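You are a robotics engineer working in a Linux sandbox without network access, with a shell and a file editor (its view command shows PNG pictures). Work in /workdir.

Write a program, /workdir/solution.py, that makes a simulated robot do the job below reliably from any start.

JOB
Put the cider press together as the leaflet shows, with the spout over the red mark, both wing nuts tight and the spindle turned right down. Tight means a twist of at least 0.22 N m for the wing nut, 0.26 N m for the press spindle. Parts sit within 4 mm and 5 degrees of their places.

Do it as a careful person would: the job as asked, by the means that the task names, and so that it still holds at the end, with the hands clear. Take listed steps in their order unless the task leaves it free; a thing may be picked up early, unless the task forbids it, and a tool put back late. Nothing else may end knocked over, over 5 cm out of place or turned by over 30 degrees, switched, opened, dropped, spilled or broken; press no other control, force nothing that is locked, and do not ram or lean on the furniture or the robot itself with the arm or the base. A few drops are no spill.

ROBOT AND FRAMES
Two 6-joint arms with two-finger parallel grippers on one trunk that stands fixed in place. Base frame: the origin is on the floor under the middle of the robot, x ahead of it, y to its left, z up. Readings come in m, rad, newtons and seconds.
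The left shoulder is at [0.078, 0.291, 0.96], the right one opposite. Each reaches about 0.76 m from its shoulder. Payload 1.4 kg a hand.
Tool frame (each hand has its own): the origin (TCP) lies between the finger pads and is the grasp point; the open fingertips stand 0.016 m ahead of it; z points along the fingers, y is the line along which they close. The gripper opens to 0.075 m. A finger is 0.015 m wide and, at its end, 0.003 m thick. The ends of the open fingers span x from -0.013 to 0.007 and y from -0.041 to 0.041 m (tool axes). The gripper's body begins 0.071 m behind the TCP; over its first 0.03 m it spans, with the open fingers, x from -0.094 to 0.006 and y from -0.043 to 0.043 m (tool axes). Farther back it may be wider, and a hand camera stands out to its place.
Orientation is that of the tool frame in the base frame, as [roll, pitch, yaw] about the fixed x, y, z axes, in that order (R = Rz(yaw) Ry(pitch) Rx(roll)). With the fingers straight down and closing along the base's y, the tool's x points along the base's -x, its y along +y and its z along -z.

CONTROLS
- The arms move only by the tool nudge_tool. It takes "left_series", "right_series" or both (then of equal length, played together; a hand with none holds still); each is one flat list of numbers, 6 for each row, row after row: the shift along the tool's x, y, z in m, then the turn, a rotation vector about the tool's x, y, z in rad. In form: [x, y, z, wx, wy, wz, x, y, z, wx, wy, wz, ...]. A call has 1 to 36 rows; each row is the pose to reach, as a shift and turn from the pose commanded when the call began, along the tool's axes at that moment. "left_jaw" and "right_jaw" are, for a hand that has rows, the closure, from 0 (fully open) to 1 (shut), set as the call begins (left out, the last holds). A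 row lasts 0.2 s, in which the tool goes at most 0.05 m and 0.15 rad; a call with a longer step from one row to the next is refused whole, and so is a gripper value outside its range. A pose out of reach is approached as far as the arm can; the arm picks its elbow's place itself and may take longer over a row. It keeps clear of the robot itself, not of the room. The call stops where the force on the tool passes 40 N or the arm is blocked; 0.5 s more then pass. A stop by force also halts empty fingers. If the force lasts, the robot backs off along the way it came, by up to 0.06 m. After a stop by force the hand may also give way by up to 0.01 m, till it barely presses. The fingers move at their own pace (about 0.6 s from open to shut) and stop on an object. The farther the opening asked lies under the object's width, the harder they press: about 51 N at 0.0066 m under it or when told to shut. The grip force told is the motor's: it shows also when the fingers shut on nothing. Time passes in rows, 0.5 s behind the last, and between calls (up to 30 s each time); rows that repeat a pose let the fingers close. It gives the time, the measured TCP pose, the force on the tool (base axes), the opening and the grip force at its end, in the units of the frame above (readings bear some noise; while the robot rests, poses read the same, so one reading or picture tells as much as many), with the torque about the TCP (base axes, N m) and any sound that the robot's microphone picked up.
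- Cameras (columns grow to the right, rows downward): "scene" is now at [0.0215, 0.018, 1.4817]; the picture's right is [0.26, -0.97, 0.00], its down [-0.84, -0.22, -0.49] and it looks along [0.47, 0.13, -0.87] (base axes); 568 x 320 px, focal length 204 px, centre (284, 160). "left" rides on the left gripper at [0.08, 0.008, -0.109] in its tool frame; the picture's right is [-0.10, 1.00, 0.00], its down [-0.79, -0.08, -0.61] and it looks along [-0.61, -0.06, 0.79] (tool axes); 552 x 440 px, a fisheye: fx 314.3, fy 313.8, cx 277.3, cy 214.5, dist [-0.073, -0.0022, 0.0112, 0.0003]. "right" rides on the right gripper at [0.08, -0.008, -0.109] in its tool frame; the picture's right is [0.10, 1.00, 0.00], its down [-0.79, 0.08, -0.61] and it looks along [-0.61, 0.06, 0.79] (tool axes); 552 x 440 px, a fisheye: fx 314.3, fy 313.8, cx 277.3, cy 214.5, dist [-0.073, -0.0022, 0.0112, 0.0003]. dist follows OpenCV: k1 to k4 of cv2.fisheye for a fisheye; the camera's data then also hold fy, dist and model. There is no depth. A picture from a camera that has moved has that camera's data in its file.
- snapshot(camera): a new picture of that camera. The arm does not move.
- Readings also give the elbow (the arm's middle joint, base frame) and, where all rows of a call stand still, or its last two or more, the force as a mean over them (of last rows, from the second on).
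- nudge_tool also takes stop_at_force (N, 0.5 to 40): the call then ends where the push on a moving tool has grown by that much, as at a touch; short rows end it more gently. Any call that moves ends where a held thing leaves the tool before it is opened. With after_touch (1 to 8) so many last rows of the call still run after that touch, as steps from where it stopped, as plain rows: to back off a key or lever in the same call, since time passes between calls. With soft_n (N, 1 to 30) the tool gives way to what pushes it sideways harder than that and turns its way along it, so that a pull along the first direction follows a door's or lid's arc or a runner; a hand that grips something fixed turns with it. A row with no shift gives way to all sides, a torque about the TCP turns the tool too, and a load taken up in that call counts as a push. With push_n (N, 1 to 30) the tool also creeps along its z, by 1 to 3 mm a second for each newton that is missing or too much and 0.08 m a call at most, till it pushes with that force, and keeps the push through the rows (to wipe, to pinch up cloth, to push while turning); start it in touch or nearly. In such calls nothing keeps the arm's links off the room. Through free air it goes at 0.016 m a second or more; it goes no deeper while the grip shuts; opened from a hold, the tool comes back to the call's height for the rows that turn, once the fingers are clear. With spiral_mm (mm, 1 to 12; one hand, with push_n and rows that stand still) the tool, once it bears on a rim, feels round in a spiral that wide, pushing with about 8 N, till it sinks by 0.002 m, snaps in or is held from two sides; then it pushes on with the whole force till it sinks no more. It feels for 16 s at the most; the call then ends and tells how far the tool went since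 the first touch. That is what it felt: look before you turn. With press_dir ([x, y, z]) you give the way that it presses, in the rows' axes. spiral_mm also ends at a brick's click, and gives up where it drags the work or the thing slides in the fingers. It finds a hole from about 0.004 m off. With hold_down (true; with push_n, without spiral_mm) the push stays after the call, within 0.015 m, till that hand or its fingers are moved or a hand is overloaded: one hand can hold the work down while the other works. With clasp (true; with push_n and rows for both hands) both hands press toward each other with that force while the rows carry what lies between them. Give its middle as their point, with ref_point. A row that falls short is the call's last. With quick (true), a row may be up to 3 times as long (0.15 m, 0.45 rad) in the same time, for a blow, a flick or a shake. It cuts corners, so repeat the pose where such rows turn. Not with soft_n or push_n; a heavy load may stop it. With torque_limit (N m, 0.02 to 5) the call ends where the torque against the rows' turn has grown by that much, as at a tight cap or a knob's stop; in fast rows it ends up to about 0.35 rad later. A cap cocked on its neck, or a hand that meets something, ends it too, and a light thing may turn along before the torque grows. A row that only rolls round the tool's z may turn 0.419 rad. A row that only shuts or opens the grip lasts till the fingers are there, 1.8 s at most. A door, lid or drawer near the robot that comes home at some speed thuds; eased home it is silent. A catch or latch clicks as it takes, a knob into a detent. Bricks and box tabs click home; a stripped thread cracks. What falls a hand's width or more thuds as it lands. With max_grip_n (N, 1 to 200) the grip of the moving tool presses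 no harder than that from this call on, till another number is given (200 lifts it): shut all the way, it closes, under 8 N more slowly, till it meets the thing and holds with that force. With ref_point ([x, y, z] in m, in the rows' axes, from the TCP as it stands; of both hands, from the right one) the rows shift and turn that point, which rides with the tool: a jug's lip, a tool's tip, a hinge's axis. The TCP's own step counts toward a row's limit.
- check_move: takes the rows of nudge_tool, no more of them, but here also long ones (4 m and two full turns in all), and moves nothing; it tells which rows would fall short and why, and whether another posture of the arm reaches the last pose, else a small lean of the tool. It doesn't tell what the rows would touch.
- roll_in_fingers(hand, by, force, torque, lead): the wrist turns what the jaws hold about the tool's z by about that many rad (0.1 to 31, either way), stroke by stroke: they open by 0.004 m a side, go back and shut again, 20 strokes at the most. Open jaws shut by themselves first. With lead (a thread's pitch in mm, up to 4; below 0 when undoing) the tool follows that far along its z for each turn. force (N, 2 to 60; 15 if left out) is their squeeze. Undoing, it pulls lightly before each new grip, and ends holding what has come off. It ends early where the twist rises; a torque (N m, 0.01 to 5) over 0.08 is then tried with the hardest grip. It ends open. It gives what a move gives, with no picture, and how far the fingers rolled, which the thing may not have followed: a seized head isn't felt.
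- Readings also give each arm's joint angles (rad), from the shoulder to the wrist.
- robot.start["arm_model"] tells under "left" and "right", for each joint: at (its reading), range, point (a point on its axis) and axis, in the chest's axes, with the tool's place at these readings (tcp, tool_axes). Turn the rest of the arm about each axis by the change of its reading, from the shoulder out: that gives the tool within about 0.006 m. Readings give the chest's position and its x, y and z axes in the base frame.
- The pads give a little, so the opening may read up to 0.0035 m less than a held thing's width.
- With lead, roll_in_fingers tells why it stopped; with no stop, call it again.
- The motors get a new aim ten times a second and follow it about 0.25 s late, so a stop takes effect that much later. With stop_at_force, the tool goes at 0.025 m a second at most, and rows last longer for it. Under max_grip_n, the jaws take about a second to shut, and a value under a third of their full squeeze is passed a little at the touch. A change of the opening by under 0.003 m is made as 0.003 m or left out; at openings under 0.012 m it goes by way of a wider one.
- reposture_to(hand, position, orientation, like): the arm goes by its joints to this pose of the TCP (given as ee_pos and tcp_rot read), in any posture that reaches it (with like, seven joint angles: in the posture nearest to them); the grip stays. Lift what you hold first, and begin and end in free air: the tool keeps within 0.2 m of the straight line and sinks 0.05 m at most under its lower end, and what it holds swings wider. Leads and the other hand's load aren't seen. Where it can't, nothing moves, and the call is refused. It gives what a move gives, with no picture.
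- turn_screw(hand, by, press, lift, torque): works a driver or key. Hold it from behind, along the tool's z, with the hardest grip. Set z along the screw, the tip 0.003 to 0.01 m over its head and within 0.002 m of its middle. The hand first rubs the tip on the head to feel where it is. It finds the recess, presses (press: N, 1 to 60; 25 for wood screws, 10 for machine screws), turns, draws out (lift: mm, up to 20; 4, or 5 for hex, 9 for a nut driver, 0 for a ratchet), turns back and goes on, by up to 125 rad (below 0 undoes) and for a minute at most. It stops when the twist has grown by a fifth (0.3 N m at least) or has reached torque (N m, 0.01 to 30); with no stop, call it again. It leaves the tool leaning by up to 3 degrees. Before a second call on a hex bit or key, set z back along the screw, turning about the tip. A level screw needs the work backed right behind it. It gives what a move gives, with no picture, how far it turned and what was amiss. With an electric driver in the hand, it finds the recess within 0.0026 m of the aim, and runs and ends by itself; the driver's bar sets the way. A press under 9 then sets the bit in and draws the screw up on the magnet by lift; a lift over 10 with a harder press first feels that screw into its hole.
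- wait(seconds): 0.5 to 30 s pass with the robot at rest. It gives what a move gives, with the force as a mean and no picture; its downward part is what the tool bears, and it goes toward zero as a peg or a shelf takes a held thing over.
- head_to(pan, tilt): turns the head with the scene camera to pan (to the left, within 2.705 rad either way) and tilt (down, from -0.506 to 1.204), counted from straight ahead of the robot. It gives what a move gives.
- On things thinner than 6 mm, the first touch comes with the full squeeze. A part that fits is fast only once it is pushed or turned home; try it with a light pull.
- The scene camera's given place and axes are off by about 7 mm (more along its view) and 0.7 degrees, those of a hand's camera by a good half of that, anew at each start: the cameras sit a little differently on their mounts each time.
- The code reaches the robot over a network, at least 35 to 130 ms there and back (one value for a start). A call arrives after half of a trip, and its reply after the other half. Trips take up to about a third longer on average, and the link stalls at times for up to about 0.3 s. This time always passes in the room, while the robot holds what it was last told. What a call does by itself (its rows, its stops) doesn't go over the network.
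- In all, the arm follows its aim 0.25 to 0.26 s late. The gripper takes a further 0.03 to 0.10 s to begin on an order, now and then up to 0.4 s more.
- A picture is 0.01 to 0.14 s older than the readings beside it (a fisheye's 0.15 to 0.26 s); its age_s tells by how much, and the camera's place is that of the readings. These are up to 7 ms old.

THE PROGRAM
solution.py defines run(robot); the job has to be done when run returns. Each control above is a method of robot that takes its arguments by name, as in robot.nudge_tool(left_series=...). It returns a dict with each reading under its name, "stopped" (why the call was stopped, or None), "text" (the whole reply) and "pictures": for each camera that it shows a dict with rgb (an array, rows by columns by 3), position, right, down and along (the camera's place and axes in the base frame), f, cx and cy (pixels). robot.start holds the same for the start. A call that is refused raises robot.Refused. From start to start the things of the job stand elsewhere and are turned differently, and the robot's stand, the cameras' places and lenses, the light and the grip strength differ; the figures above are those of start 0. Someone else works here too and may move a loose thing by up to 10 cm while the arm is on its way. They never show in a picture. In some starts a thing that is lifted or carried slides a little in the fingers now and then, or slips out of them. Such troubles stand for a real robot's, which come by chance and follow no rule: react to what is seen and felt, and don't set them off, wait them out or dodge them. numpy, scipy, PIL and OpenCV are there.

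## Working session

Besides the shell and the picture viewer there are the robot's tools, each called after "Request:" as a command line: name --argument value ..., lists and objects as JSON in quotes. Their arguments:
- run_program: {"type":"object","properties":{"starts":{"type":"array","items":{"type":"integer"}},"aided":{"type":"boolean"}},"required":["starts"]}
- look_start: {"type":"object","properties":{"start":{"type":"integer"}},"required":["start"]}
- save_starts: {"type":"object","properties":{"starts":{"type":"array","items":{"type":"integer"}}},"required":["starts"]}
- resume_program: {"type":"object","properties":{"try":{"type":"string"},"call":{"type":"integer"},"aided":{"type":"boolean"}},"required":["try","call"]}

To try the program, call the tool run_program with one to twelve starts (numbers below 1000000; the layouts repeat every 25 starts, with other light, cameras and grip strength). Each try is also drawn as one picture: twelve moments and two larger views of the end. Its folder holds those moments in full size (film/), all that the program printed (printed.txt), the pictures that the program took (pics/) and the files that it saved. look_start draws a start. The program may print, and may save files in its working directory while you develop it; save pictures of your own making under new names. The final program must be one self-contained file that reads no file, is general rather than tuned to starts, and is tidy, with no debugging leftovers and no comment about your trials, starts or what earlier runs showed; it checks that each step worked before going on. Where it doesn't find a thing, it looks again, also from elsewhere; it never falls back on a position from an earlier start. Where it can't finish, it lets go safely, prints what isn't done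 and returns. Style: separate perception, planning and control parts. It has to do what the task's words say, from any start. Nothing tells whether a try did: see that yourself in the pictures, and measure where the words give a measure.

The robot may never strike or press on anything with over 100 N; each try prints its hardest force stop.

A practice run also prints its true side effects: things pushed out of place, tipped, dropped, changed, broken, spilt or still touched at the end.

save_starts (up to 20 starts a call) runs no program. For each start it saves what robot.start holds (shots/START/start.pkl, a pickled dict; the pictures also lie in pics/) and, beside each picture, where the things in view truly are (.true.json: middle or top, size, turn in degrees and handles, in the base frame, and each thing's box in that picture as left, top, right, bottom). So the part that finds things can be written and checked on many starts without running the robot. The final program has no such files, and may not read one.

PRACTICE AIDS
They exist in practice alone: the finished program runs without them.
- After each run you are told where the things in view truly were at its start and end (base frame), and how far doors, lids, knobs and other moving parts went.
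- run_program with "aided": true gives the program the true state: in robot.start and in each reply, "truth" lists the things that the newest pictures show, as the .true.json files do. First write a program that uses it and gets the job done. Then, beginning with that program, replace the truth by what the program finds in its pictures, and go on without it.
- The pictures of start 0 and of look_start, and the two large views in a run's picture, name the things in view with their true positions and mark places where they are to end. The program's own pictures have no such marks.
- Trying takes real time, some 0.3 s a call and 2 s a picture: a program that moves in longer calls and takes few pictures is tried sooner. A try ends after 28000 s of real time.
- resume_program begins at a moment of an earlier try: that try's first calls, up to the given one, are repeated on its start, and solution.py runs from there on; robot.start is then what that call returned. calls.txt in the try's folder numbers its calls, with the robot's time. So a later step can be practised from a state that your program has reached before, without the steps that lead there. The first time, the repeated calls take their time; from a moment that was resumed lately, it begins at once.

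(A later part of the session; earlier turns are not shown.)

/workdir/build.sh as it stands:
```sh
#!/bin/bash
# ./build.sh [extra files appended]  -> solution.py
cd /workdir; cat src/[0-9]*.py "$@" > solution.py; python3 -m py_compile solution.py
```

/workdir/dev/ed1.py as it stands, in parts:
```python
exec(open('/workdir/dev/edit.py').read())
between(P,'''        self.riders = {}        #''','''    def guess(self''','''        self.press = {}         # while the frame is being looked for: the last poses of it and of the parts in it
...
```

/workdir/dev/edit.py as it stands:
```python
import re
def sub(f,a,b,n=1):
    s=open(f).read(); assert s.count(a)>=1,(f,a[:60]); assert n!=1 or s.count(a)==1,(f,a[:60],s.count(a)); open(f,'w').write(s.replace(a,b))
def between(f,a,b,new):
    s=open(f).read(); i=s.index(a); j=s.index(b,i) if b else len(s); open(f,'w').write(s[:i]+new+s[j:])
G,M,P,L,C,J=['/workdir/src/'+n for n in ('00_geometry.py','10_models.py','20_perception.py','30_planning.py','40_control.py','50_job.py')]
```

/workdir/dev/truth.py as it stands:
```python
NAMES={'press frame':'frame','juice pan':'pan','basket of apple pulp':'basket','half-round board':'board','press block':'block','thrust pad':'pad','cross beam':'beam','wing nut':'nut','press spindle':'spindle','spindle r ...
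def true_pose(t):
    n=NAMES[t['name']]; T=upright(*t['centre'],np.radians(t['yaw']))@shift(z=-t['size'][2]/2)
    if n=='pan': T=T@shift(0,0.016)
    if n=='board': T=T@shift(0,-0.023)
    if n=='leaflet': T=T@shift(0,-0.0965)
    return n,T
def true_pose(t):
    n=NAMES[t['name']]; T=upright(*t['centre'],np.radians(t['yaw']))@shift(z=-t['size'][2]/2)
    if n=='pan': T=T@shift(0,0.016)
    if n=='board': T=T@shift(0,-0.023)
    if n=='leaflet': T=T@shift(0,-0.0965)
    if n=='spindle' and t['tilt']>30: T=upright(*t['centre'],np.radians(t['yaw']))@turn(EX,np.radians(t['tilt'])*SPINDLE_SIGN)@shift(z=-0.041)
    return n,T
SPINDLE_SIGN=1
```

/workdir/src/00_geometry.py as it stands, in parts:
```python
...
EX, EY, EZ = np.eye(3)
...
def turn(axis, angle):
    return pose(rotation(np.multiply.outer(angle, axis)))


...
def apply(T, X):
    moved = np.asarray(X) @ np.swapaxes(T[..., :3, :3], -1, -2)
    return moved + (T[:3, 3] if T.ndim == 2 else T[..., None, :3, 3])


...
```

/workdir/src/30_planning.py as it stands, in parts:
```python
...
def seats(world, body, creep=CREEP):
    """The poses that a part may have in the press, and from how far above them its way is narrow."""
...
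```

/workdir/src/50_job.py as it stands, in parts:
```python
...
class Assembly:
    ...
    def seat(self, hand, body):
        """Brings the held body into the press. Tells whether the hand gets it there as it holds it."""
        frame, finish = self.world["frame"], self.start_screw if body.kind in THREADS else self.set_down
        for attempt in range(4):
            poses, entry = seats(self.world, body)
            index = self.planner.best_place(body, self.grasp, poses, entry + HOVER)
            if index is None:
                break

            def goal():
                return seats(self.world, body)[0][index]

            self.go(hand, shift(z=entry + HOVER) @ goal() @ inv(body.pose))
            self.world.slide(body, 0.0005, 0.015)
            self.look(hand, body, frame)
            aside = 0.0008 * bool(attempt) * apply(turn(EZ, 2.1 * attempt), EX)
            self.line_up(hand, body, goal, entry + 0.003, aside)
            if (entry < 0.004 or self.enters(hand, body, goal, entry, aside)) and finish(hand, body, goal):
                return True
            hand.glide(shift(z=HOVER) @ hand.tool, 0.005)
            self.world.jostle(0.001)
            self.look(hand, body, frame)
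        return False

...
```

```bash
cd /workdir && python3 - <<'E'
exec(open('dev/edit.py').read())
sub(J, """        for attempt in range(4):
            poses, entry = seats(self.world, body)""", """        for attempt in range(6):
            poses, entry = seats(self.world, body)""")
sub(J, "aside = 0.0008 * bool(attempt) * apply(turn(EZ, 2.1 * attempt), EX)", "aside = 0.0009 * np.sqrt(attempt) * apply(turn(EZ, 2.4 * attempt), EX)")
E
cat src/50_job.py
```

```text
# ======================================================================== the job

NEAR_HANDS = np.array([(0.43, -0.03), (0.3, 0.48)])             # middle and half axes of the area searched first
WAY_IN = dict(board=(0.0095, 0.006), spindle=(0.006, 0.001))    # how far a part is tried in, and has to go in

# Before a part's turn: the earlier parts that are straightened, if they lie farther than this from their seats.
STRAIGHTENED = dict(board=dict(basket=0.003), block=dict(basket=0.003, board=0.003), beam=dict(block=0.0021),
                    spindle=dict(block=0.0028))


class Assembly:
    """The steps of the job, each checked by the cameras before the next begins."""

    SNUG, TIGHT = 0.17, 0.4         # the twists, in N m, at which quick and slow strokes end

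    def __init__(self, robot):
        self.robot, self.world = robot, World()
        self.hands = {side: Hand(robot, self.world, side) for side in self.world.arms}
        self.finder, self.planner = Finder(self.world), Planner(self.world)
        self.busy, self.grasp, self.source = "left", None, None     # the source is where the held part lay

    # ---- getting about and looking

    def go(self, hand, T, opening=None):
        """Takes a free way to the pose. Fingers that are still beside a thing get clear before they open or close."""
        if opening is not None and self.planner.hemmed(hand.side, opening):
            self.rise(hand)
        q, margin = hand.arm.joints(T)
        if margin < 0:
            raise Trouble(f"a pose is out of the {hand.side} arm's reach")
        route = Route(self.planner, hand.side, q, hand.opening if opening is None else opening)
        path = route.find()
        hand.travel(path, min(2.5 * route.berth, 0.025 if route.load else 0.04), opening)

    def rise(self, hand):
        self.go(hand, hand.arm.overhead(*hand.tool[:2, 3], HIGH))

    def park(self, hand):
        T = hand.arm.overhead(0.22, 0.5 * hand.arm.sign, HIGH)
        if gap(hand.tool, T)[0] > 0.05:
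            self.go(hand, T, OPEN)

    def use(self, side):
        """The hand of that side, with the other one out of its way."""
        for hand in self.hands.values():
            if hand.side != side:
                self.park(hand)
        self.busy = side
        return self.hands[side]

    def picture(self, hand):
        picture = hand.look()
        picture.leave_out(gripper_shape(hand.opening), self.world.mounts[hand.side], 0.0015)
        return picture

    def look(self, hand, *expected, picture=None, least=World.AGREES):
        """Learns from a picture, and makes sure that the things are about where they are expected."""
        self.world.observe(hand.side, picture or self.picture(hand), expected)
        for body in expected:
            witnesses = [other for other in self.world.known() if other.fitted] if body.kind == "frame" else [body]
            if body.support is not None and max(other.support or 0 for other in witnesses) < least:
                raise Trouble(f"the {body.kind} isn't where it should be", body)

    def inspect(self, body):
        """Looks at a part of the press from above, and from another place than the hand is at."""
        hand = self.hands[self.busy]
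        X, camera = apply(body.pose, body.shape.marks), hand.tool @ self.world.mounts[hand.side]
        T = self.planner.viewpoint(hand.side, hand.field, X, np.ones(len(X)), [camera[:3, 3]], 0.88)[2]
        if T is not None:
            self.go(hand, T, OPEN)
            self.world.jostle(0.001)
            self.look(hand, body)

    # ---- finding the things

    def get_ready(self):
        """Takes both hands out of the head camera's view, and finds the tall things with it."""
        for hand in self.hands.values():
            x, y, z = hand.tool[:3, 3]
            raised = hand.arm.joints(hand.arm.overhead(x, y, max(z, 1.04)))[0]
            hand.travel(np.linspace(hand.joints, raised, 20), opening=OPEN)
        for hand in self.hands.values():
            first = hand.look()
            self.park(hand)
            hand.learn_mount([first, hand.look()])
        for pan, tilt in ((0.15, 1.0), (0.0, 0.9), (0.35, 1.15), (-0.15, 1.1)):
            self.robot.head_to(pan=pan, tilt=tilt)
            self.robot.wait(seconds=0.5)
            self.finder.search("scene", Picture(self.robot.snapshot(camera="scene")["pictures"]["scene"]))
            if self.world["frame"].pose is not None and self.world["leaflet"].pose is not None:
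                return
        raise Trouble("the frame and the leaflet aren't both to be seen")

    def survey(self, around, reach, first=()):
        """Looks from one place after another, first with the hands named, until each thing is found from two places."""
        spots = grid(WORKPLACE, 0.03, TABLE + 0.015).reshape(-1, 3)
        hope, taken = 0.01 + np.exp(-norm((spots[:, :2] - around[:2]) / reach) ** 4), []
        for count in range(24):
            unsure = [body for body in self.world.bodies if not body.sure]
            if count >= len(first) and not unsure:
                return
            sides = first[count:count + 1] or list(self.hands)
            for body in unsure if count == len(first) + 5 else ():
                body.lies = all_lies_of(body.kind) if body.kind in ORDER else body.lies
            new_hand = count < len(first) and first[count] not in first[:count]
            aims = {body: (not body.sure) + 0.05 * (count < len(first)) + 10 * (new_hand and body.kind == "frame")
                    for body in self.world.known()[:-1]}
            X = np.vstack([spots] + [apply(body.pose, body.shape.marks) for body in aims])
            missing = sum(body.pose is None for body in unsure)
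            weights = np.r_[missing * hope / hope.sum(), np.repeat(list(aims.values()), 6) / 6]
            lowest = 1.0 if first[count:] else 0.88
            _, side, T = max(self.planner.viewpoint(
                side, self.hands[side].field, X, weights * (1 + 0.4 * (side == self.busy)), taken, lowest)
                for side in sides)
            if T is None:
                break
            hand = self.use(side)
            self.go(hand, T, OPEN)
            picture = self.picture(hand)
            self.finder.search(side, picture)
            taken.append(picture.pose[:3, 3])
            hope *= 1 - 0.9 * self.planner.sight(hand.field, picture.pose[None], spots, hidden=True)[0]
        raise Trouble("not found: " + ", ".join(body.kind for body in self.world.bodies if not body.sure), tries=4)

    # ---- taking and placing

    def reach_for(self, hand, body, grasp, approach, least_ease):
        """Takes the open hand to the body; approach(share) is its pose with that share of the way in still to go."""
        self.go(hand, approach(1), grasp.opening)
        self.world.shake(body, 0.001, 0.02)
        self.look(hand, body)
        stations = approach(np.array([0, 0.5]))[None]
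        if self.planner.rate(hand.side, stations, grasp.opening, [body], least_ease)[0] == np.inf:
            raise Trouble(f"the {body.kind} calls for another grasp")
        self.grasp = grasp
        hand.glide(approach(0.5))
        hand.glide(approach(0), 0.008, 0.002)
        self.look(hand, body, least=0.25)
        if gap(hand.tool, approach(0))[0] > 0.0015:
            hand.glide(approach(0), tolerance=0.0015)

    def pinch(self, hand, body, grasp, play=0.0035):
        if body.fitted and body.kind in THREADS:
            hand.grip(0)
        else:
            hand.ease_shut()
        if abs(hand.opening - grasp.width + 0.001) > play:
            raise Trouble(f"the fingers didn't get the {body.kind}", body)

    def release(self, hand, rise=None):
        """Opens the fingers as far as they were before the pinch. They rise that far, or else leave by a free way."""
        grasp, self.grasp = self.grasp, None
        hand.grip(grasp.opening)
        hand.back_off(rise * EZ if rise else self.planner.way_out(hand.side))

    def grab(self, hand, body, grasp):
        self.reach_for(hand, body, grasp, lambda share: body.pose @ grasp.pose @ shift(z=-BACK * share), 0.3)
        self.pinch(hand, body, grasp)
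        self.source = None if body.fitted else body.pose
        self.world.take(body, hand.side, grasp)

    def pick(self, hand, body, grasp):
        rise = seats(self.world, body)[1] + HOVER if body.fitted else LIFT
        self.grab(hand, body, grasp)
        hand.glide(shift(z=rise) @ hand.tool, 0.008)
        self.look(hand, body)

    def catch(self, hand, body, grasp):
        """Comes down on the body from straight above, and pinches it in a loose grasp."""
        planned = body.pose @ grasp.pose

        def approach(share):
            return shift(z=LIFT * share) @ pose(planned[:3, :3], (body.pose @ grasp.pose)[:3, 3])

        self.reach_for(hand, body, grasp, approach, 0.0)
        self.pinch(hand, body, grasp, 0.0035 + 0.15 * grasp.width)

    def haul(self, body, haul):
        """Takes the body a short way over the table, as it lies."""
        hand = self.use(haul.side)
        self.catch(hand, body, haul.grasp)
        before, axes = hand.tool, body.level_axes
        legs = [between(A, B, np.arange(1, 5) / 4) for A, B in itertools.pairwise(haul.way @ before)]
        hand.follow(np.vstack(legs), 0.01)
        move = level_move(axes, hand.tool @ inv(before) @ axes)
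        hand.relax()
        self.release(hand, LIFT)
        self.world.lay(body, move @ body.pose, resting(0.002, 0.05))
        self.look(hand, body)

    def bring(self, hand, body, goal, tolerance):
        hand.glide(goal @ inv(body.pose), 0.005, tolerance, body.pose[:3, 3])

    def line_up(self, hand, body, goal, height, aside=np.zeros(3)):
        """Holds the body that far above its goal, until a picture shows that it is lined up."""
        for _ in range(5):
            self.bring(hand, body, pose(p=aside + height * EZ) @ goal(), 0.001)
            self.look(hand, body)
            if norm((self.world.place_of(body) - goal())[:2, 3] - aside[:2]) < 0.0009:
                break

    def enters(self, hand, body, goal, entry, aside):
        """Lowers the body a little into its way in, a board also past the other one, and tells whether it went."""
        depth, least = WAY_IN.get(body.kind, (0.006, 0.0025))
        mouth = pose(p=aside + entry * EZ) @ goal()
        hand.slide(shift(z=-depth) @ mouth @ inv(body.pose), 0.003)
        self.world.slide(body, 0.0005, 0.02)
        self.look(hand, body)
        return (apply(mouth, body.shape.bulk) - apply(self.world.place_of(body), body.shape.bulk))[:, 2].min() > least

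    def centred(self, hand, body, goal, tolerance):
        """Shifts a nut that bears on its rod toward the axis, and tells whether a picture shows it that near."""
        for tries_left in (2, 1, 0):
            self.world.slide(body, 0.0003, 0.01)
            self.look(hand, body)
            miss = (self.world.place_of(body) - goal())[:3, 3] * [1, 1, 0]
            if norm(miss) < 0.0014 or norm(miss) > 0.006 or not tries_left:
                return norm(miss) < tolerance
            hand.send([pose(p=-0.8 * miss) @ hand.aim] * 2)

    def start_screw(self, hand, body, goal):
        """Presses the screw on its thread, gives it a first turn and lets go, unless it is a nut off its rod."""
        hand.slide(shift(z=-0.003) @ goal() @ inv(body.pose), 0.005)
        if body.kind == "nut" and not self.centred(hand, body, goal, 0.002):
            return False
        axis = plumb(self.world.place_of(body))
        run = self.planner.runs(hand.side, body, held_as(body, self.grasp), axis, np.pi)[0][0]
        turned = self.twist(hand, body, run, 0.025, self.SNUG, 0.0025)[0] if run > STEP else 0.0
        if body.kind == "nut" and not self.centred(hand, body, goal, 0.003):
            return False
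        started = goal() @ screwed(body.kind, turned)
        self.world.put(body, started, resting(0.0006, 0.1, 0.0015, 0.005), self.world["frame"])
        body.fitted = True
        self.release(hand)
        self.world.jostle(0.0007)
        return True

    def set_down(self, hand, body, goal):
        """Lowers the body the rest of the way into its seat, and lets go."""
        if body.kind in ("pan", "basket", "board"):
            self.line_up(hand, body, goal, 0.002)
        hand.slide(shift(z=-0.0015) @ goal() @ inv(body.pose), 0.005)
        self.let_go(hand, body, goal(), self.world["frame"])
        return True

    def seat(self, hand, body):
        """Brings the held body into the press. Tells whether the hand gets it there as it holds it."""
        frame, finish = self.world["frame"], self.start_screw if body.kind in THREADS else self.set_down
        for attempt in range(6):
            poses, entry = seats(self.world, body)
            index = self.planner.best_place(body, self.grasp, poses, entry + HOVER)
            if index is None:
                break

            def goal():
                return seats(self.world, body)[0][index]

            self.go(hand, shift(z=entry + HOVER) @ goal() @ inv(body.pose))
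            self.world.slide(body, 0.0005, 0.015)
            self.look(hand, body, frame)
            aside = 0.0009 * np.sqrt(attempt) * apply(turn(EZ, 2.4 * attempt), EX)
            self.line_up(hand, body, goal, entry + 0.003, aside)
            if (entry < 0.004 or self.enters(hand, body, goal, entry, aside)) and finish(hand, body, goal):
                return True
            hand.glide(shift(z=HOVER) @ hand.tool, 0.005)
            self.world.jostle(0.001)
            self.look(hand, body, frame)
        return False

    def set_aside(self, hand, body, spot=None):
        """Lays the held body on the table, at the given spot if the hand gets it there."""
        spot = self.planner.resting_place(body, self.grasp, spot)
        self.go(hand, shift(z=LIFT) @ spot @ inv(body.pose))
        self.look(hand, body, least=0)
        hand.glide(shift(z=0.004) @ spot @ inv(body.pose), 0.008)
        hand.slide(shift(z=-0.0015) @ spot @ inv(body.pose), 0.005)
        self.let_go(hand, body, spot)
        body.sure &= not propped(body.kind, spot)

    def let_go(self, hand, body, rest, base=None):
        """Lets go of the body, and looks whether it has come to rest as it should or lies askew."""
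        world, left = self.world, self.world.place_of(body)
        world.put(body, left)
        hand.relax()
        self.release(hand)
        world.jostle(0.0007 if base else 0.0)
        picture = self.picture(hand)
        world.lay(body, shift(*(left - rest)[:2, 3]) @ rest, resting(0.0015, 0.03, 0.0005, 0.005), base)
        world.doubt(hand.side, picture, body, [0.003, 0.003, 0.003, 0.1, 0.1, 0.05])
        for other in world.parts() if base else ():
            if other.fitted and other.kind in STACK:
                world.doubt(hand.side, picture, other, resting(0.002, 0.002 / other.shape.radius))
        body.fitted = base is not None
        self.look(hand, *([base] if base else []), body, picture=picture)

    def shift_home(self, hand, body, move):
        """Slides a part of the stack, with what lies on it, into its seat."""
        world, frame, above = self.world, self.world["frame"], STACK[STACK.index(body.kind) + 1:]
        riders = {other: inv(body.pose) @ other.pose for other in world.parts() if other.fitted and other.kind in above}
        home = inv(frame.pose) @ move.goal
        self.grab(hand, body, move.grasp)
        try:
            for _ in range(5):
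                self.bring(hand, body, shift(z=0.0005) @ frame.pose @ home, 0.001)
                for other, T in riders.items():
                    world.put(other, world.place_of(body) @ T, resting(0.002, 0.04, 0.001, 0.01), frame)
                self.look(hand)
                if norm((world.place_of(body) - frame.pose @ home)[:2, 3]) < 0.0009:
                    break
        finally:
            self.let_go(hand, body, frame.pose @ home, frame)

    def strays(self, body, distance, angle=0.058, creep=CREEP / 2):
        """Whether the body lies farther than that from its seat, or too high, tilted or turned."""
        miss = to_twist(inv(nearest_seat(self.world, body, creep)) @ body.pose)
        return norm(miss[:2]) > distance or miss[2] > max(distance, 0.002) or max(norm(miss[3:5]), abs(miss[5])) > angle

    def seen_astray(self, body, *limits):
        """Whether a part in the press strays, also at a look from above."""
        if body.fitted and self.strays(body, *limits):
            self.inspect(body)
        return body.fitted and self.strays(body, *limits)

    def sits(self, body):
        """Whether the body was seen in its seat."""
        return (body.support or 0) >= World.AGREES and not self.strays(body, 0.0022)

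    def carry(self, body):
        """One move of the body: into the press if it can be had so, or else to a spot from which it can."""
        righted = body.fallen
        move = self.planner.righting(body) if righted else self.planner.transfer(body)
        if move is None:
            haul = None if body.fitted else self.planner.haul(body, (1.0, 0.6, 0.25))
            if haul is None:
                raise Trouble(f"no hand gets at the {body.kind}", body)
            return self.haul(body, haul)
        hand = self.use(move.side)
        self.pick(hand, body, move.grasp)
        if not (move.final and self.seat(hand, body)):
            self.set_aside(hand, body, None if move.final else move.goal)
        body.sure &= not righted

    # ---- screws

    def twist(self, hand, body, angle, speed, limit, push=0.0):
        """Turns the pinched screw clockwise. Returns by how much, and whether the twist reached the limit."""
        axis, before = plumb(self.world.place_of(body)), hand.tool
        share = np.linspace(0, 1, 25)[1:]
        way = shift(z=-push * np.minimum(8 * share, 1)) @ axis @ screwed(body.kind, share * angle) @ inv(axis) @ before
        within_reach = np.cumprod(hand.arm.joints(way)[1] > 0.003).sum()
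        stopped = hand.follow(way[:max(within_reach, 1)], speed, torque_limit=limit)
        return angle / 2 + wrap(-yaw_of(hand.tool @ inv(before)) - angle / 2), "torque grew" in (stopped or "")

    def see_screw(self, hand, body):
        """Looks at a screw on its thread. If it isn't seen as expected, all its heights and turns are tried."""
        picture, frame = self.picture(hand), self.world["frame"]
        self.look(hand, frame, picture=picture)
        if body.support is not None and body.support < World.AGREES + 0.1:
            likely, home = nearest_seat(self.world, body), TABLE + THREADS[body.kind].home
            poses = [upright(*likely[:2, 3], z, yaw_of(likely) + angle)
                     for z in np.arange(likely[2, 3], home - 0.002, -0.003) for angle in np.arange(10) * np.pi / 10]
            self.world.choose(hand.side, picture, body, poses, resting(0.0006, 0.1, 0.0012, 0.005), frame)
            self.look(hand, body, picture=picture)

    def stroke(self, body, most, speed, limit, push):
        """Pinches the screw, turns it as far as the arm or the limit lets, and lets go."""
        side, grasp, run = self.planner.stroke(body, most, self.busy)
        hand = self.use(side)
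        self.go(hand, shift(z=CLEAR) @ plumb(body.pose) @ grasp.pose, grasp.opening)
        self.see_screw(hand, body)
        self.grasp = grasp
        hand.glide(plumb(body.pose) @ grasp.pose, 0.008, 0.0012)
        self.pinch(hand, body, grasp)
        turned, firm = self.twist(hand, body, run - 0.03, speed, limit, push)
        held = abs(hand.opening - grasp.width + 0.001) < 0.0035
        self.release(hand, CLEAR)
        after = plumb(body.pose) @ screwed(body.kind, turned)
        after[:2, 3] = nearest_seat(self.world, body)[:2, 3]
        self.world.put(body, after, resting(0.0004, 0.06 if held else 0.3, 0.0008, 0.004), self.world["frame"])
        self.world.jostle(0.00005)
        return turned, firm and held

    def screw_down(self, body):
        """Turns the screw till it is home and holds against the full twist. Tells whether it does."""
        thread, total, snug = THREADS[body.kind], 0.0, False
        most = 2 * np.pi * (3 + (body.pose[2, 3] - TABLE - thread.home) / thread.pitch)
        for _ in range(80):
            if snug:
                turned, firm = self.stroke(body, 0.9, 0.008, self.TIGHT, 0.0)
            else:
                turned, firm = self.stroke(body, 3.4, 0.035, self.SNUG, 0.0025 if total < 7 else 0.0005)
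            total += turned
            if snug and firm and body.pose[2, 3] - TABLE < thread.home + 0.003:
                return True
            snug = firm
            if total > most and not firm:
                return False
        raise Trouble(f"the {body.kind} doesn't get tight")

    # ---- the whole

    def free_hands(self):
        """Puts back what a hand holds, or else draws the hand away from what it was at."""
        hand = self.hands[self.busy]
        if self.world.load(hand.side):
            self.set_aside(hand, self.world.load(hand.side), self.source)
        elif self.grasp:
            self.release(hand)

    def recover(self, troubled=False):
        """Frees the hands, finds what is lost, and after a trouble makes sure that the press stands where it stood."""
        self.free_hands()
        lost = [body for body in self.world.known() if not body.sure]
        if lost:
            self.rise(self.hands[self.busy])
            around = lost[0].pose[:3, 3]
            for body in lost:
                self.finder.forget(body)
            self.survey(around, 0.13)
        elif not all(body.sure for body in self.world.bodies):
            self.survey(*NEAR_HANDS)
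        elif troubled:
            self.inspect(self.world["frame"])

    def keep_at(self, task, body, patience):
        """Takes the task up again after each trouble. A part in the press counts as lost at the third miss."""
        self.planner.shunned, missed, tries, troubled = [], [], 0, False
        while tries < patience:
            try:
                self.recover(troubled)
                troubled = False
                if task(body):
                    return
                tries += 1
            except Trouble as trouble:
                print(f"Trying again: {trouble}.")
                tries, troubled = tries + trouble.tries, True
                self.planner.shunned.append(self.hands[self.busy].tool)
                missed += [lost for lost in trouble.lost if lost.fitted]
                for lost in trouble.lost:
                    lost.sure = lost.fitted and lost.kind != "frame" and missed.count(lost) < 3
        raise Trouble(f"the {body.kind} didn't get into its place")

    def fit(self, body):
        """Tells whether the part is in its seat, a screw after turning it tight. If not, carries it one move on."""
        if body.fitted and (self.screw_down(body) if body.kind in THREADS else self.sits(body)):
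            return True
        self.carry(body)
        return False

    def fetch(self, body):
        """Hauls a later part nearer, if a hand gets at it now."""
        haul = self.planner.haul(body, (1.0, 0.6))
        if haul:
            self.haul(body, haul)
        return True

    def straighten(self, limit, body):
        """Shifts a part of the stack back into its seat, if it has been moved."""
        move = self.seen_astray(body, limit) and self.planner.handle(body)
        if move:
            self.shift_home(self.use(move.side), body, move)
            self.inspect(body)
        return not (move and self.strays(body, limit))

    def withdraw(self):
        for step in [self.free_hands] + [functools.partial(self.park, hand) for hand in self.hands.values()]:
            try:
                step()
            except Trouble as trouble:
                print(f"While withdrawing: {trouble}.")

    def prepare(self, body, barred):
        """Before a part's turn, fetches later ones that would be barred, and straightens those that it will rest on."""
        chores = [(self.fetch, other) for other in barred]
        for kind, limit in STRAIGHTENED.get(body.kind, {}).items():
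            chores += [(functools.partial(self.straighten, limit), other) for other in self.world.all(kind)]
        for chore, other in chores:
            with contextlib.suppress(Trouble):
                self.keep_at(chore, other, 5)

    def build(self):
        steps = self.world.parts()
        try:
            self.get_ready()
            with contextlib.suppress(Trouble):
                self.survey(*NEAR_HANDS, ["right"] * 3 + ["left"] * 3)
            self.recover()
            self.world.table()
            barred = steps[1:]
            while steps:
                barred = [body for body in barred if body is not steps[0] and self.planner.barred(body)]
                self.prepare(steps[0], barred)
                self.keep_at(self.fit, steps[0], 24)
                steps.pop(0)
            stack = [body for body in self.world.parts() if body.kind in STACK]
            astray = [body.kind for body in stack if self.seen_astray(body, 0.004, 5 * DEG, 0)]
            print(f"Not done: out of its seat by now: {', '.join(astray)}." if astray else
                  "The press is put together, and both nuts and the spindle are tight.")
        except Trouble as trouble:
            print(f"Giving up: {trouble}. Not done: {', '.join(body.kind for body in steps) or 'the last check'}.")
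        self.withdraw()


def run(robot):
    Assembly(robot).build()
```

```bash
cd /workdir && ./build.sh && awk 'length>120' solution.py | wc -l && wc -l solution.py && grep -n "open(\|pickle\|dev/\|truth" solution.py; rm -rf old/src_039; cp -r src old/src_039
head -40 solution.py; df -h /workdir | tail -1; free -m
```

```text
0
2486 solution.py
"""Puts the cider press together: pan, basket, boards, block, pad, beam, wing nuts and spindle.

geometry, models    poses; the shapes of the parts, of the gripper and of the arms
perception          fits the shapes to the pictures; one filter holds all poses and the faults of arms and cameras
planning            grasps, relays and hauls for parts that lie badly, screw strokes, free ways
control             the arms and the grippers
the job             the leaflet's steps, each checked, and taken up again after a trouble
"""

import contextlib
import functools
import itertools
from collections import namedtuple

import cv2
import numpy as np
from scipy.spatial import ConvexHull, cKDTree
from scipy.spatial.transform import Rotation

TABLE = 0.74
EX, EY, EZ = np.eye(3)
DEG = np.pi / 180


class Trouble(Exception):
    """A step didn't work out. The things named with it are no longer where they were thought to be."""

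    def __init__(self, what, *lost, tries=1):
        super().__init__(what)
        self.lost, self.tries = lost, tries     # a grave trouble counts as several tries


# ======================================================================== geometry
# Poses are 4 x 4 matrices; all helpers also take stacks of them.

def pose(R=np.eye(3), p=(0, 0, 0)):
    R, p = np.asarray(R), np.asarray(p)
    T = np.zeros(np.broadcast_shapes(R.shape[:-2], p.shape[:-1]) + (4, 4))
    T[..., :3, :3], T[..., :3, 3], T[..., 3, 3] = R, p, 1
    return T
/dev/vda        252G   10G   72G  13% /
               total        used        free      shared  buff/cache   available
Mem:            3984         411        2938          13         921        3572
Swap:              0           0           0
```

Request:
run_program --starts '[267,270,271,273,274,275,277,279,280,282]'

```text
start 267: the program ran to its end; ended at 1850 s after 962 calls; force stops 0; side effects: none; picture: runs/039_start267/film.png
truly, at the start (base frame, m): press frame middle [0.47, 0.136, 0.844], turned -91.0 degrees; juice pan middle [0.441, 0.454, 0.752], turned -139.0 degrees; basket of apple pulp middle [0.731, 0.381, 0.785], turned -85.0 degrees; half-round board middle [0.302, 0.08, 0.756], turned 83.0 degrees; half-round board middle [0.32, -0.118, 0.756], turned -178.0 degrees; press block middle [0.635, -0.207, 0.751], turned -63.0 degrees; thrust pad middle [0.608, -0.129, 0.751], turned 23.0 degrees; cross beam middle [0.485, -0.033, 0.749], turned 0.0 degrees; wing nut middle [0.522, -0.275, 0.75], turned 178.0 degrees; wing nut middle [0.343, -0.205, 0.75], turned -42.0 degrees; press spindle middle [0.445, -0.11, 0.751], turned 176.0 degrees
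truly, at the end (base frame, m): press frame middle [0.47, 0.136, 0.844], turned -91.0 degrees; juice pan middle [0.455, 0.136, 0.778], turned -91.0 degrees; basket of apple pulp middle [0.469, 0.136, 0.815], turned -107.0 degrees; half-round board middle [0.445, 0.135, 0.858], turned 89.0 degrees; half-round board middle [0.494, 0.136, 0.858], turned -92.0 degrees; press block middle [0.469, 0.137, 0.885], turned -90.0 degrees; thrust pad middle [0.47, 0.136, 0.901], turned 29.0 degrees; cross beam middle [0.47, 0.136, 0.931], turned -91.0 degrees; wing nut middle [0.472, 0.238, 0.95], turned -157.0 degrees; wing nut middle [0.468, 0.034, 0.95], turned -55.0 degrees; press spindle middle [0.47, 0.136, 0.954], turned -55.0 degrees
The press is put together, and both nuts and the spindle are tight.

start 270: the program ran to its end; ended at 1568 s after 742 calls; force stops 0; side effects: none; picture: runs/039_start270/film.png
truly, at the start (base frame, m): press frame middle [0.355, 0.245, 0.844], turned -90.0 degrees; juice pan middle [0.396, 0.541, 0.752], turned -30.0 degrees; basket of apple pulp middle [0.61, 0.366, 0.785], turned -35.0 degrees; half-round board middle [0.457, -0.047, 0.756], turned -44.0 degrees; half-round board middle [0.431, -0.162, 0.756], turned 103.0 degrees; press block middle [0.322, 0.02, 0.751], turned 35.0 degrees; thrust pad middle [0.281, -0.069, 0.751], turned -18.0 degrees; cross beam middle [0.211, 0.139, 0.749], turned 100.0 degrees; wing nut middle [0.19, -0.069, 0.75], turned 50.0 degrees; wing nut middle [0.339, -0.083, 0.75], turned -112.0 degrees; press spindle middle [0.513, 0.174, 0.751], turned -109.0 degrees; spindle rest middle [0.513, 0.108, 0.757], turned -105.0 degrees
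truly, at the end (base frame, m): press frame middle [0.355, 0.245, 0.844], turned -90.0 degrees; juice pan middle [0.339, 0.244, 0.778], turned -90.0 degrees; basket of apple pulp middle [0.355, 0.246, 0.815], turned -61.0 degrees; half-round board middle [0.377, 0.247, 0.858], turned -90.0 degrees; half-round board middle [0.33, 0.245, 0.858], turned 90.0 degrees; press block middle [0.355, 0.247, 0.885], turned 92.0 degrees; thrust pad middle [0.354, 0.246, 0.901], turned -20.0 degrees; cross beam middle [0.354, 0.245, 0.931], turned -90.0 degrees; wing nut middle [0.355, 0.347, 0.95], turned 90.0 degrees; wing nut middle [0.355, 0.143, 0.95], turned -90.0 degrees; press spindle middle [0.354, 0.245, 0.954], turned -47.0 degrees
Trying again: the board isn't where it should be.
Trying again: the nut isn't where it should be.
Trying again: the nut isn't where it should be.
Trying again: the nut isn't where it should be.
Trying again: the nut isn't where it should be.
Trying again: the nut isn't where it should be.
Trying again: the nut isn't where it should be.
The press is put together, and both nuts and the spindle are tight.

start 271: the program ran to its end; ended at 1761 s after 934 calls; force stops 0; side effects: none; picture: runs/039_start271/film.png
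truly, at the start (base frame, m): press frame middle [0.461, 0.074, 0.844], turned -91.0 degrees; juice pan middle [0.411, 0.329, 0.752], turned -84.0 degrees; basket of apple pulp middle [0.655, 0.267, 0.785], turned -54.0 degrees; half-round board middle [0.427, -0.296, 0.756], turned -134.0 degrees; half-round board middle [0.581, -0.238, 0.756], turned -25.0 degrees; press block middle [0.56, -0.386, 0.751], turned -97.0 degrees; thrust pad middle [0.332, -0.106, 0.751], turned 51.0 degrees; cross beam middle [0.531, -0.137, 0.749], turned 6.0 degrees; wing nut middle [0.323, -0.317, 0.75], turned -24.0 degrees; wing nut middle [0.502, -0.316, 0.75], turned 89.0 degrees; press spindle middle [0.62, 0.094, 0.751], turned 146.0 degrees; spindle rest middle [0.6, 0.012, 0.757], turned -95.0 degrees
truly, at the end (base frame, m): press frame middle [0.461, 0.074, 0.844], turned -91.0 degrees; juice pan middle [0.446, 0.075, 0.778], turned -90.0 degrees; basket of apple pulp middle [0.459, 0.075, 0.815], turned -80.0 degrees; half-round board middle [0.483, 0.076, 0.858], turned -92.0 degrees; half-round board middle [0.436, 0.074, 0.858], turned 89.0 degrees; press block middle [0.459, 0.075, 0.885], turned -88.0 degrees; thrust pad middle [0.459, 0.075, 0.901], turned 65.0 degrees; cross beam middle [0.46, 0.075, 0.931], turned 90.0 degrees; wing nut middle [0.46, -0.028, 0.95], turned -22.0 degrees; wing nut middle [0.462, 0.176, 0.95], turned 83.0 degrees; press spindle middle [0.46, 0.075, 0.954], turned -45.0 degrees
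The press is put together, and both nuts and the spindle are tight.

start 273: the program ran to its end; ended at 1932 s after 964 calls; force stops 0; side effects: none; picture: runs/039_start273/film.png
truly, at the start (base frame, m): press frame middle [0.463, 0.13, 0.844], turned -93.0 degrees; juice pan middle [0.407, 0.439, 0.752], turned -127.0 degrees; basket of apple pulp middle [0.712, 0.209, 0.785], turned 134.0 degrees; half-round board middle [0.382, -0.114, 0.756], turned -3.0 degrees; half-round board middle [0.316, 0.242, 0.756], turned -114.0 degrees; press block middle [0.641, -0.26, 0.751], turned 169.0 degrees; thrust pad middle [0.405, -0.19, 0.751], turned 41.0 degrees; cross beam middle [0.409, -0.05, 0.749], turned 0.0 degrees; wing nut middle [0.571, -0.206, 0.75], turned -82.0 degrees; wing nut middle [0.541, -0.317, 0.75], turned 131.0 degrees; press spindle middle [0.624, -0.07, 0.751], turned -124.0 degrees; spindle rest middle [0.608, 0.065, 0.757], turned -90.0 degrees
truly, at the end (base frame, m): press frame middle [0.463, 0.13, 0.844], turned -93.0 degrees; juice pan middle [0.447, 0.131, 0.778], turned -92.0 degrees; basket of apple pulp middle [0.464, 0.13, 0.815], turned 152.0 degrees; half-round board middle [0.488, 0.129, 0.858], turned -93.0 degrees; half-round board middle [0.44, 0.13, 0.858], turned 86.0 degrees; press block middle [0.464, 0.131, 0.885], turned -90.0 degrees; thrust pad middle [0.465, 0.13, 0.901], turned 78.0 degrees; cross beam middle [0.463, 0.131, 0.931], turned -93.0 degrees; wing nut middle [0.468, 0.232, 0.95], turned -77.0 degrees; wing nut middle [0.458, 0.028, 0.95], turned 146.0 degrees; press spindle middle [0.463, 0.131, 0.954], turned -56.0 degrees
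Trying again: the pad isn't where it should be.
The press is put together, and both nuts and the spindle are tight.

start 274: the program ran to its end; ended at 1451 s after 679 calls; force stops 0; side effects: none; picture: runs/039_start274/film.png
truly, at the start (base frame, m): press frame middle [0.339, 0.25, 0.844], turned -87.0 degrees; juice pan middle [0.3, 0.579, 0.752], turned -34.0 degrees; basket of apple pulp middle [0.581, 0.438, 0.785], turned -103.0 degrees; half-round board middle [0.249, -0.18, 0.756], turned -39.0 degrees; half-round board middle [0.5, -0.14, 0.756], turned 65.0 degrees; press block middle [0.556, -0.025, 0.751], turned -12.0 degrees; thrust pad middle [0.215, -0.064, 0.751], turned 6.0 degrees; cross beam middle [0.411, 0.072, 0.749], turned -3.0 degrees; wing nut middle [0.213, 0.063, 0.75], turned 148.0 degrees; wing nut middle [0.263, -0.006, 0.75], turned 4.0 degrees; press spindle middle [0.528, 0.285, 0.751], turned 124.0 degrees; spindle rest middle [0.508, 0.165, 0.757], turned -90.0 degrees
truly, at the end (base frame, m): press frame middle [0.339, 0.25, 0.844], turned -87.0 degrees; juice pan middle [0.322, 0.25, 0.778], turned -88.0 degrees; basket of apple pulp middle [0.338, 0.25, 0.815], turned -148.0 degrees; half-round board middle [0.362, 0.252, 0.858], turned -88.0 degrees; half-round board middle [0.315, 0.248, 0.858], turned 91.0 degrees; press block middle [0.337, 0.249, 0.885], turned 95.0 degrees; thrust pad middle [0.337, 0.249, 0.901], turned 7.0 degrees; cross beam middle [0.338, 0.251, 0.931], turned -87.0 degrees; wing nut middle [0.334, 0.352, 0.95], turned 123.0 degrees; wing nut middle [0.344, 0.148, 0.95], turned 62.0 degrees; press spindle middle [0.338, 0.251, 0.954], turned -35.0 degrees
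Trying again: the pan isn't where it should be.
Trying again: the pan slipped out of the fingers.
The press is put together, and both nuts and the spindle are tight.

start 275: the program ran to its end; ended at 1730 s after 888 calls; force stops 0; side effects: none; picture: runs/039_start275/film.png
truly, at the start (base frame, m): press frame middle [0.294, 0.11, 0.844], turned 180.0 degrees; juice pan middle [0.302, 0.341, 0.752], turned -8.0 degrees; basket of apple pulp middle [0.606, 0.355, 0.785], turned 15.0 degrees; half-round board middle [0.253, -0.183, 0.756], turned 44.0 degrees; half-round board middle [0.461, -0.299, 0.756], turned 180.0 degrees; press block middle [0.474, -0.029, 0.751], turned -5.0 degrees; thrust pad middle [0.49, -0.231, 0.751], turned -33.0 degrees; cross beam middle [0.308, -0.029, 0.749], turned -9.0 degrees; wing nut middle [0.341, -0.313, 0.75], turned -33.0 degrees; wing nut middle [0.382, -0.246, 0.75], turned 178.0 degrees; press spindle middle [0.541, 0.179, 0.787], turned -96.0 degrees; leaflet middle [0.702, -0.044, 0.873], turned -89.0 degrees
truly, at the end (base frame, m): press frame middle [0.294, 0.109, 0.844], turned 180.0 degrees; juice pan middle [0.295, 0.125, 0.778], turned -179.0 degrees; basket of apple pulp middle [0.293, 0.11, 0.815], turned -24.0 degrees; half-round board middle [0.293, 0.087, 0.858], turned 178.0 degrees; half-round board middle [0.292, 0.135, 0.858], turned -1.0 degrees; press block middle [0.295, 0.109, 0.885], turned 2.0 degrees; cross beam middle [0.294, 0.109, 0.931], turned 180.0 degrees; wing nut middle [0.396, 0.109, 0.95], turned -3.0 degrees; wing nut middle [0.192, 0.11, 0.95], turned -165.0 degrees; press spindle middle [0.294, 0.109, 0.954], turned 162.0 degrees
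The press is put together, and both nuts and the spindle are tight.

start 277: the program ran to its end; ended at 1766 s after 932 calls; force stops 0; side effects: none; picture: runs/039_start277/film.png
truly, at the start (base frame, m): press frame middle [0.491, 0.094, 0.844], turned -89.0 degrees; juice pan middle [0.496, 0.402, 0.752], turned 65.0 degrees; basket of apple pulp middle [0.707, 0.341, 0.785], turned 64.0 degrees; half-round board middle [0.576, -0.415, 0.756], turned -162.0 degrees; half-round board middle [0.637, -0.27, 0.756], turned -81.0 degrees; press block middle [0.345, -0.016, 0.751], turned -20.0 degrees; thrust pad middle [0.341, -0.187, 0.751], turned -163.0 degrees; cross beam middle [0.52, -0.111, 0.749], turned 8.0 degrees; wing nut middle [0.345, -0.119, 0.75], turned 148.0 degrees; wing nut middle [0.402, -0.205, 0.75], turned 152.0 degrees; press spindle middle [0.699, 0.064, 0.751], turned 45.0 degrees; spindle rest middle [0.658, 0.017, 0.757], turned -89.0 degrees
truly, at the end (base frame, m): press frame middle [0.491, 0.094, 0.844], turned -89.0 degrees; juice pan middle [0.477, 0.094, 0.778], turned -89.0 degrees; basket of apple pulp middle [0.49, 0.094, 0.815], turned 64.0 degrees; half-round board middle [0.466, 0.093, 0.858], turned 90.0 degrees; half-round board middle [0.515, 0.095, 0.858], turned -90.0 degrees; press block middle [0.491, 0.094, 0.885], turned 92.0 degrees; thrust pad middle [0.491, 0.093, 0.901], turned -154.0 degrees; cross beam middle [0.492, 0.093, 0.931], turned -89.0 degrees; wing nut middle [0.49, 0.196, 0.95], turned -75.0 degrees; wing nut middle [0.492, -0.008, 0.95], turned 167.0 degrees; press spindle middle [0.492, 0.093, 0.954], turned -48.0 degrees
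Trying again: the nut isn't where it should be.
Trying again: the spindle isn't where it should be.
The press is put together, and both nuts and the spindle are tight.

start 279: the program ran to its end; ended at 1400 s after 720 calls; force stops 0; side effects: none; picture: runs/039_start279/film.png
truly, at the start (base frame, m): press frame middle [0.407, 0.243, 0.844], turned -93.0 degrees; juice pan middle [0.382, 0.564, 0.752], turned 142.0 degrees; basket of apple pulp middle [0.688, 0.294, 0.785], turned -148.0 degrees; half-round board middle [0.276, -0.068, 0.756], turned -132.0 degrees; half-round board middle [0.388, -0.028, 0.756], turned -91.0 degrees; press block middle [0.562, -0.062, 0.751], turned 94.0 degrees; thrust pad middle [0.407, -0.24, 0.751], turned -95.0 degrees; cross beam middle [0.402, 0.056, 0.749], turned 178.0 degrees; wing nut middle [0.449, -0.041, 0.75], turned 64.0 degrees; wing nut middle [0.473, -0.146, 0.75], turned -112.0 degrees; press spindle middle [0.594, 0.15, 0.781], turned 125.0 degrees
truly, at the end (base frame, m): press frame middle [0.406, 0.243, 0.844], turned -93.0 degrees; juice pan middle [0.39, 0.243, 0.778], turned -93.0 degrees; basket of apple pulp middle [0.407, 0.243, 0.815], turned -153.0 degrees; half-round board middle [0.383, 0.243, 0.858], turned 87.0 degrees; half-round board middle [0.43, 0.243, 0.858], turned -94.0 degrees; press block middle [0.407, 0.244, 0.885], turned 89.0 degrees; thrust pad middle [0.407, 0.244, 0.901], turned -94.0 degrees; cross beam middle [0.406, 0.244, 0.931], turned -93.0 degrees; wing nut middle [0.402, 0.141, 0.95], turned 70.0 degrees; wing nut middle [0.411, 0.345, 0.95], turned -64.0 degrees; press spindle middle [0.406, 0.244, 0.954], turned 23.0 degrees
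The press is put together, and both nuts and the spindle are tight.

start 280: the program ran to its end; ended at 1523 s after 736 calls; force stops 0; side effects: none; picture: runs/039_start280/film.png
truly, at the start (base frame, m): press frame middle [0.4, 0.097, 0.844], turned -4.0 degrees; juice pan middle [0.39, 0.39, 0.752], turned -133.0 degrees; basket of apple pulp middle [0.645, 0.229, 0.785], turned -106.0 degrees; half-round board middle [0.603, -0.206, 0.756], turned 119.0 degrees; half-round board middle [0.505, -0.186, 0.756], turned -105.0 degrees; press block middle [0.316, -0.142, 0.751], turned -51.0 degrees; thrust pad middle [0.345, -0.052, 0.751], turned 50.0 degrees; cross beam middle [0.515, -0.077, 0.749], turned -2.0 degrees; wing nut middle [0.418, -0.215, 0.75], turned -144.0 degrees; wing nut middle [0.357, -0.288, 0.75], turned -158.0 degrees; press spindle middle [0.631, 0.084, 0.751], turned 63.0 degrees; spindle rest middle [0.599, 0.015, 0.757], turned -98.0 degrees
truly, at the end (base frame, m): press frame middle [0.4, 0.097, 0.844], turned -4.0 degrees; juice pan middle [0.399, 0.082, 0.778], turned -5.0 degrees; basket of apple pulp middle [0.4, 0.098, 0.815], turned -150.0 degrees; half-round board middle [0.399, 0.073, 0.858], turned 175.0 degrees; half-round board middle [0.4, 0.121, 0.858], turned -6.0 degrees; press block middle [0.4, 0.097, 0.885], turned -3.0 degrees; cross beam middle [0.4, 0.097, 0.931], turned -4.0 degrees; wing nut middle [0.298, 0.104, 0.95], turned -5.0 degrees; wing nut middle [0.502, 0.09, 0.95], turned -125.0 degrees; press spindle middle [0.4, 0.097, 0.954], turned 178.0 degrees
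The press is put together, and both nuts and the spindle are tight.

start 282: the program ran to its end; ended at 1608 s after 772 calls; force stops 0; side effects: none; picture: runs/039_start282/film.png
truly, at the start (base frame, m): press frame middle [0.399, 0.202, 0.844], turned -90.0 degrees; juice pan middle [0.295, 0.47, 0.752], turned -164.0 degrees; basket of apple pulp middle [0.502, 0.472, 0.785], turned 79.0 degrees; half-round board middle [0.328, -0.089, 0.756], turned -93.0 degrees; half-round board middle [0.55, -0.105, 0.756], turned -175.0 degrees; press block middle [0.425, -0.052, 0.751], turned -67.0 degrees; thrust pad middle [0.448, 0.046, 0.751], turned 0.0 degrees; cross beam middle [0.249, -0.056, 0.749], turned 80.0 degrees; wing nut middle [0.281, -0.226, 0.75], turned -115.0 degrees; wing nut middle [0.488, -0.258, 0.75], turned 119.0 degrees; press spindle middle [0.619, 0.063, 0.751], turned -12.0 degrees; spindle rest middle [0.558, 0.115, 0.757], turned -90.0 degrees
truly, at the end (base frame, m): press frame middle [0.399, 0.202, 0.844], turned -90.0 degrees; juice pan middle [0.384, 0.202, 0.778], turned -90.0 degrees; basket of apple pulp middle [0.398, 0.203, 0.815], turned 97.0 degrees; half-round board middle [0.422, 0.204, 0.858], turned -90.0 degrees; half-round board middle [0.374, 0.201, 0.858], turned 90.0 degrees; press block middle [0.398, 0.203, 0.885], turned -89.0 degrees; thrust pad middle [0.4, 0.204, 0.901], turned 7.0 degrees; cross beam middle [0.398, 0.203, 0.931], turned 90.0 degrees; wing nut middle [0.398, 0.1, 0.95], turned -153.0 degrees; wing nut middle [0.399, 0.304, 0.95], turned -92.0 degrees; press spindle middle [0.398, 0.203, 0.954], turned -69.0 degrees
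The press is put together, and both nuts and the spindle are tight.
```

```bash
cd /workdir && ls runs/039_start270 && ls runs/039_start270/film | head -20 && ls runs/039_start270/pics | wc -l && head -5 runs/039_start270/calls.txt && cat dev/raw.py && cat dev/a13.py | head -60; grep -il "thud" runs/039_*/*.txt
```

```text
calls.txt
film
film.png
pics
printed.txt
solution.py
00_0s.png
01_49s.png
02_115s.png
03_171s.png
04_243s.png
05_349s.png
06_551s.png
07_773s.png
08_957s.png
09_1126s.png
10_1388s.png
11_1568s.png
372
1 1.5 s nudge_tool
2 4.1 s nudge_tool
3 4.3 s snapshot
4 7.2 s nudge_tool
5 7.4 s snapshot
import sys,cv2,numpy as np,glob
# usage: raw.py SCALE COLS run n1 n2 ... (pic numbers)
sc,cols,run=float(sys.argv[1]),int(sys.argv[2]),sys.argv[3]
ims=[]
for a in sys.argv[4:]:
    n,_,c=a.partition('@')
    f=glob.glob(f'/workdir/runs/{run}/pics/{int(n):03d}_*.png')[0]
    im=cv2.imread(f); im=np.clip(255*(im/255.)**0.8,0,255).astype(np.uint8)
    if c: x0,y0,x1,y1=map(int,c.split(',')); im=im[y0:y1,x0:x1]
    im=cv2.resize(im,None,fx=sc,fy=sc,interpolation=cv2.INTER_CUBIC if sc>1 else cv2.INTER_AREA); cv2.putText(im,n,(5,20),0,0.7,(0,0,255),2); ims.append(im)
h=max(i.shape[0] for i in ims); w=max(i.shape[1] for i in ims)
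out=np.zeros((h*((len(ims)+cols-1)//cols),w*cols,3),np.uint8)
for k,i in enumerate(ims): out[k//cols*h:k//cols*h+i.shape[0],k%cols*w:k%cols*w+i.shape[1]]=i
cv2.imwrite('/workdir/view/a.png',out)
exec(open('/workdir/dev/lib.py').read())
def raw(run,n):
    f=[f for f in glob.glob(f'/workdir/runs/{run}/pics/{n}*.json') if 'true' not in f][0]
    d=json.load(open(f)); d['rgb']=cv2.imread(f[:-5]+'.png')[:,:,::-1]; return Picture(d)
def mount_of(run,side):
    s=start_data(int(run.split('start')[1])); nominal=inv(read_tool(s,side))@Picture(s['pictures'][side]).given
    fs=sorted(os.path.basename(f)[:-5] for f in glob.glob(f'/workdir/runs/{run}/pics/*_{side}.json'))[:3]
    return find_mount(side,nominal,[raw(run,f) for f in fs]),nominal
if __name__=='__main__':
    run='037_start232'; mount,nom=mount_of(run,'left')
    print(mount[:3,3]-nom[:3,3])
    ims=[]
    for n,op in (('280',0.031),('284',0.031),('296',0.031)):
        pic=raw(run,n); pic.leave_out(gripper_shape(op),mount,0.0015)
        G=grasps_of('beam',10); best=[]
        for i in range(len(G.cost)):
            M=inv(mount)@inv(G.pose[i]); 
            px=pic.project(apply(M,np.array([(ROD_X,0,BEAM_TOP),(0,0,BEAM_TOP)])))
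            best.append((norm(px-np.array([(283,181),(295,301)])).sum(),i))
        e,i=min(best); print(e,G.cost[i],G.pose[i][:3,3], tilt_of(G.pose[i])/DEG)
        W=World(); W.mounts['left']=mount; W.arm_moved('left',np.array([0,0.2,1.5,1,1.5,0]),op); b=W['beam']; b.pose=W.tool('left')@inv(G.pose[i]); W.take(b,'left',select(G,i))
        W.slide(b,0.004,0.12)
        M,o,s=W._best_fit(pic,b,W.expected('left',pic)); print(n,s,len(o),to_twist(G.pose[i]@mount@M))
        ims.append(overlay(pic,[(b.shape,M)],2,(150,80,410,360)))
    sheet(ims,3)
```

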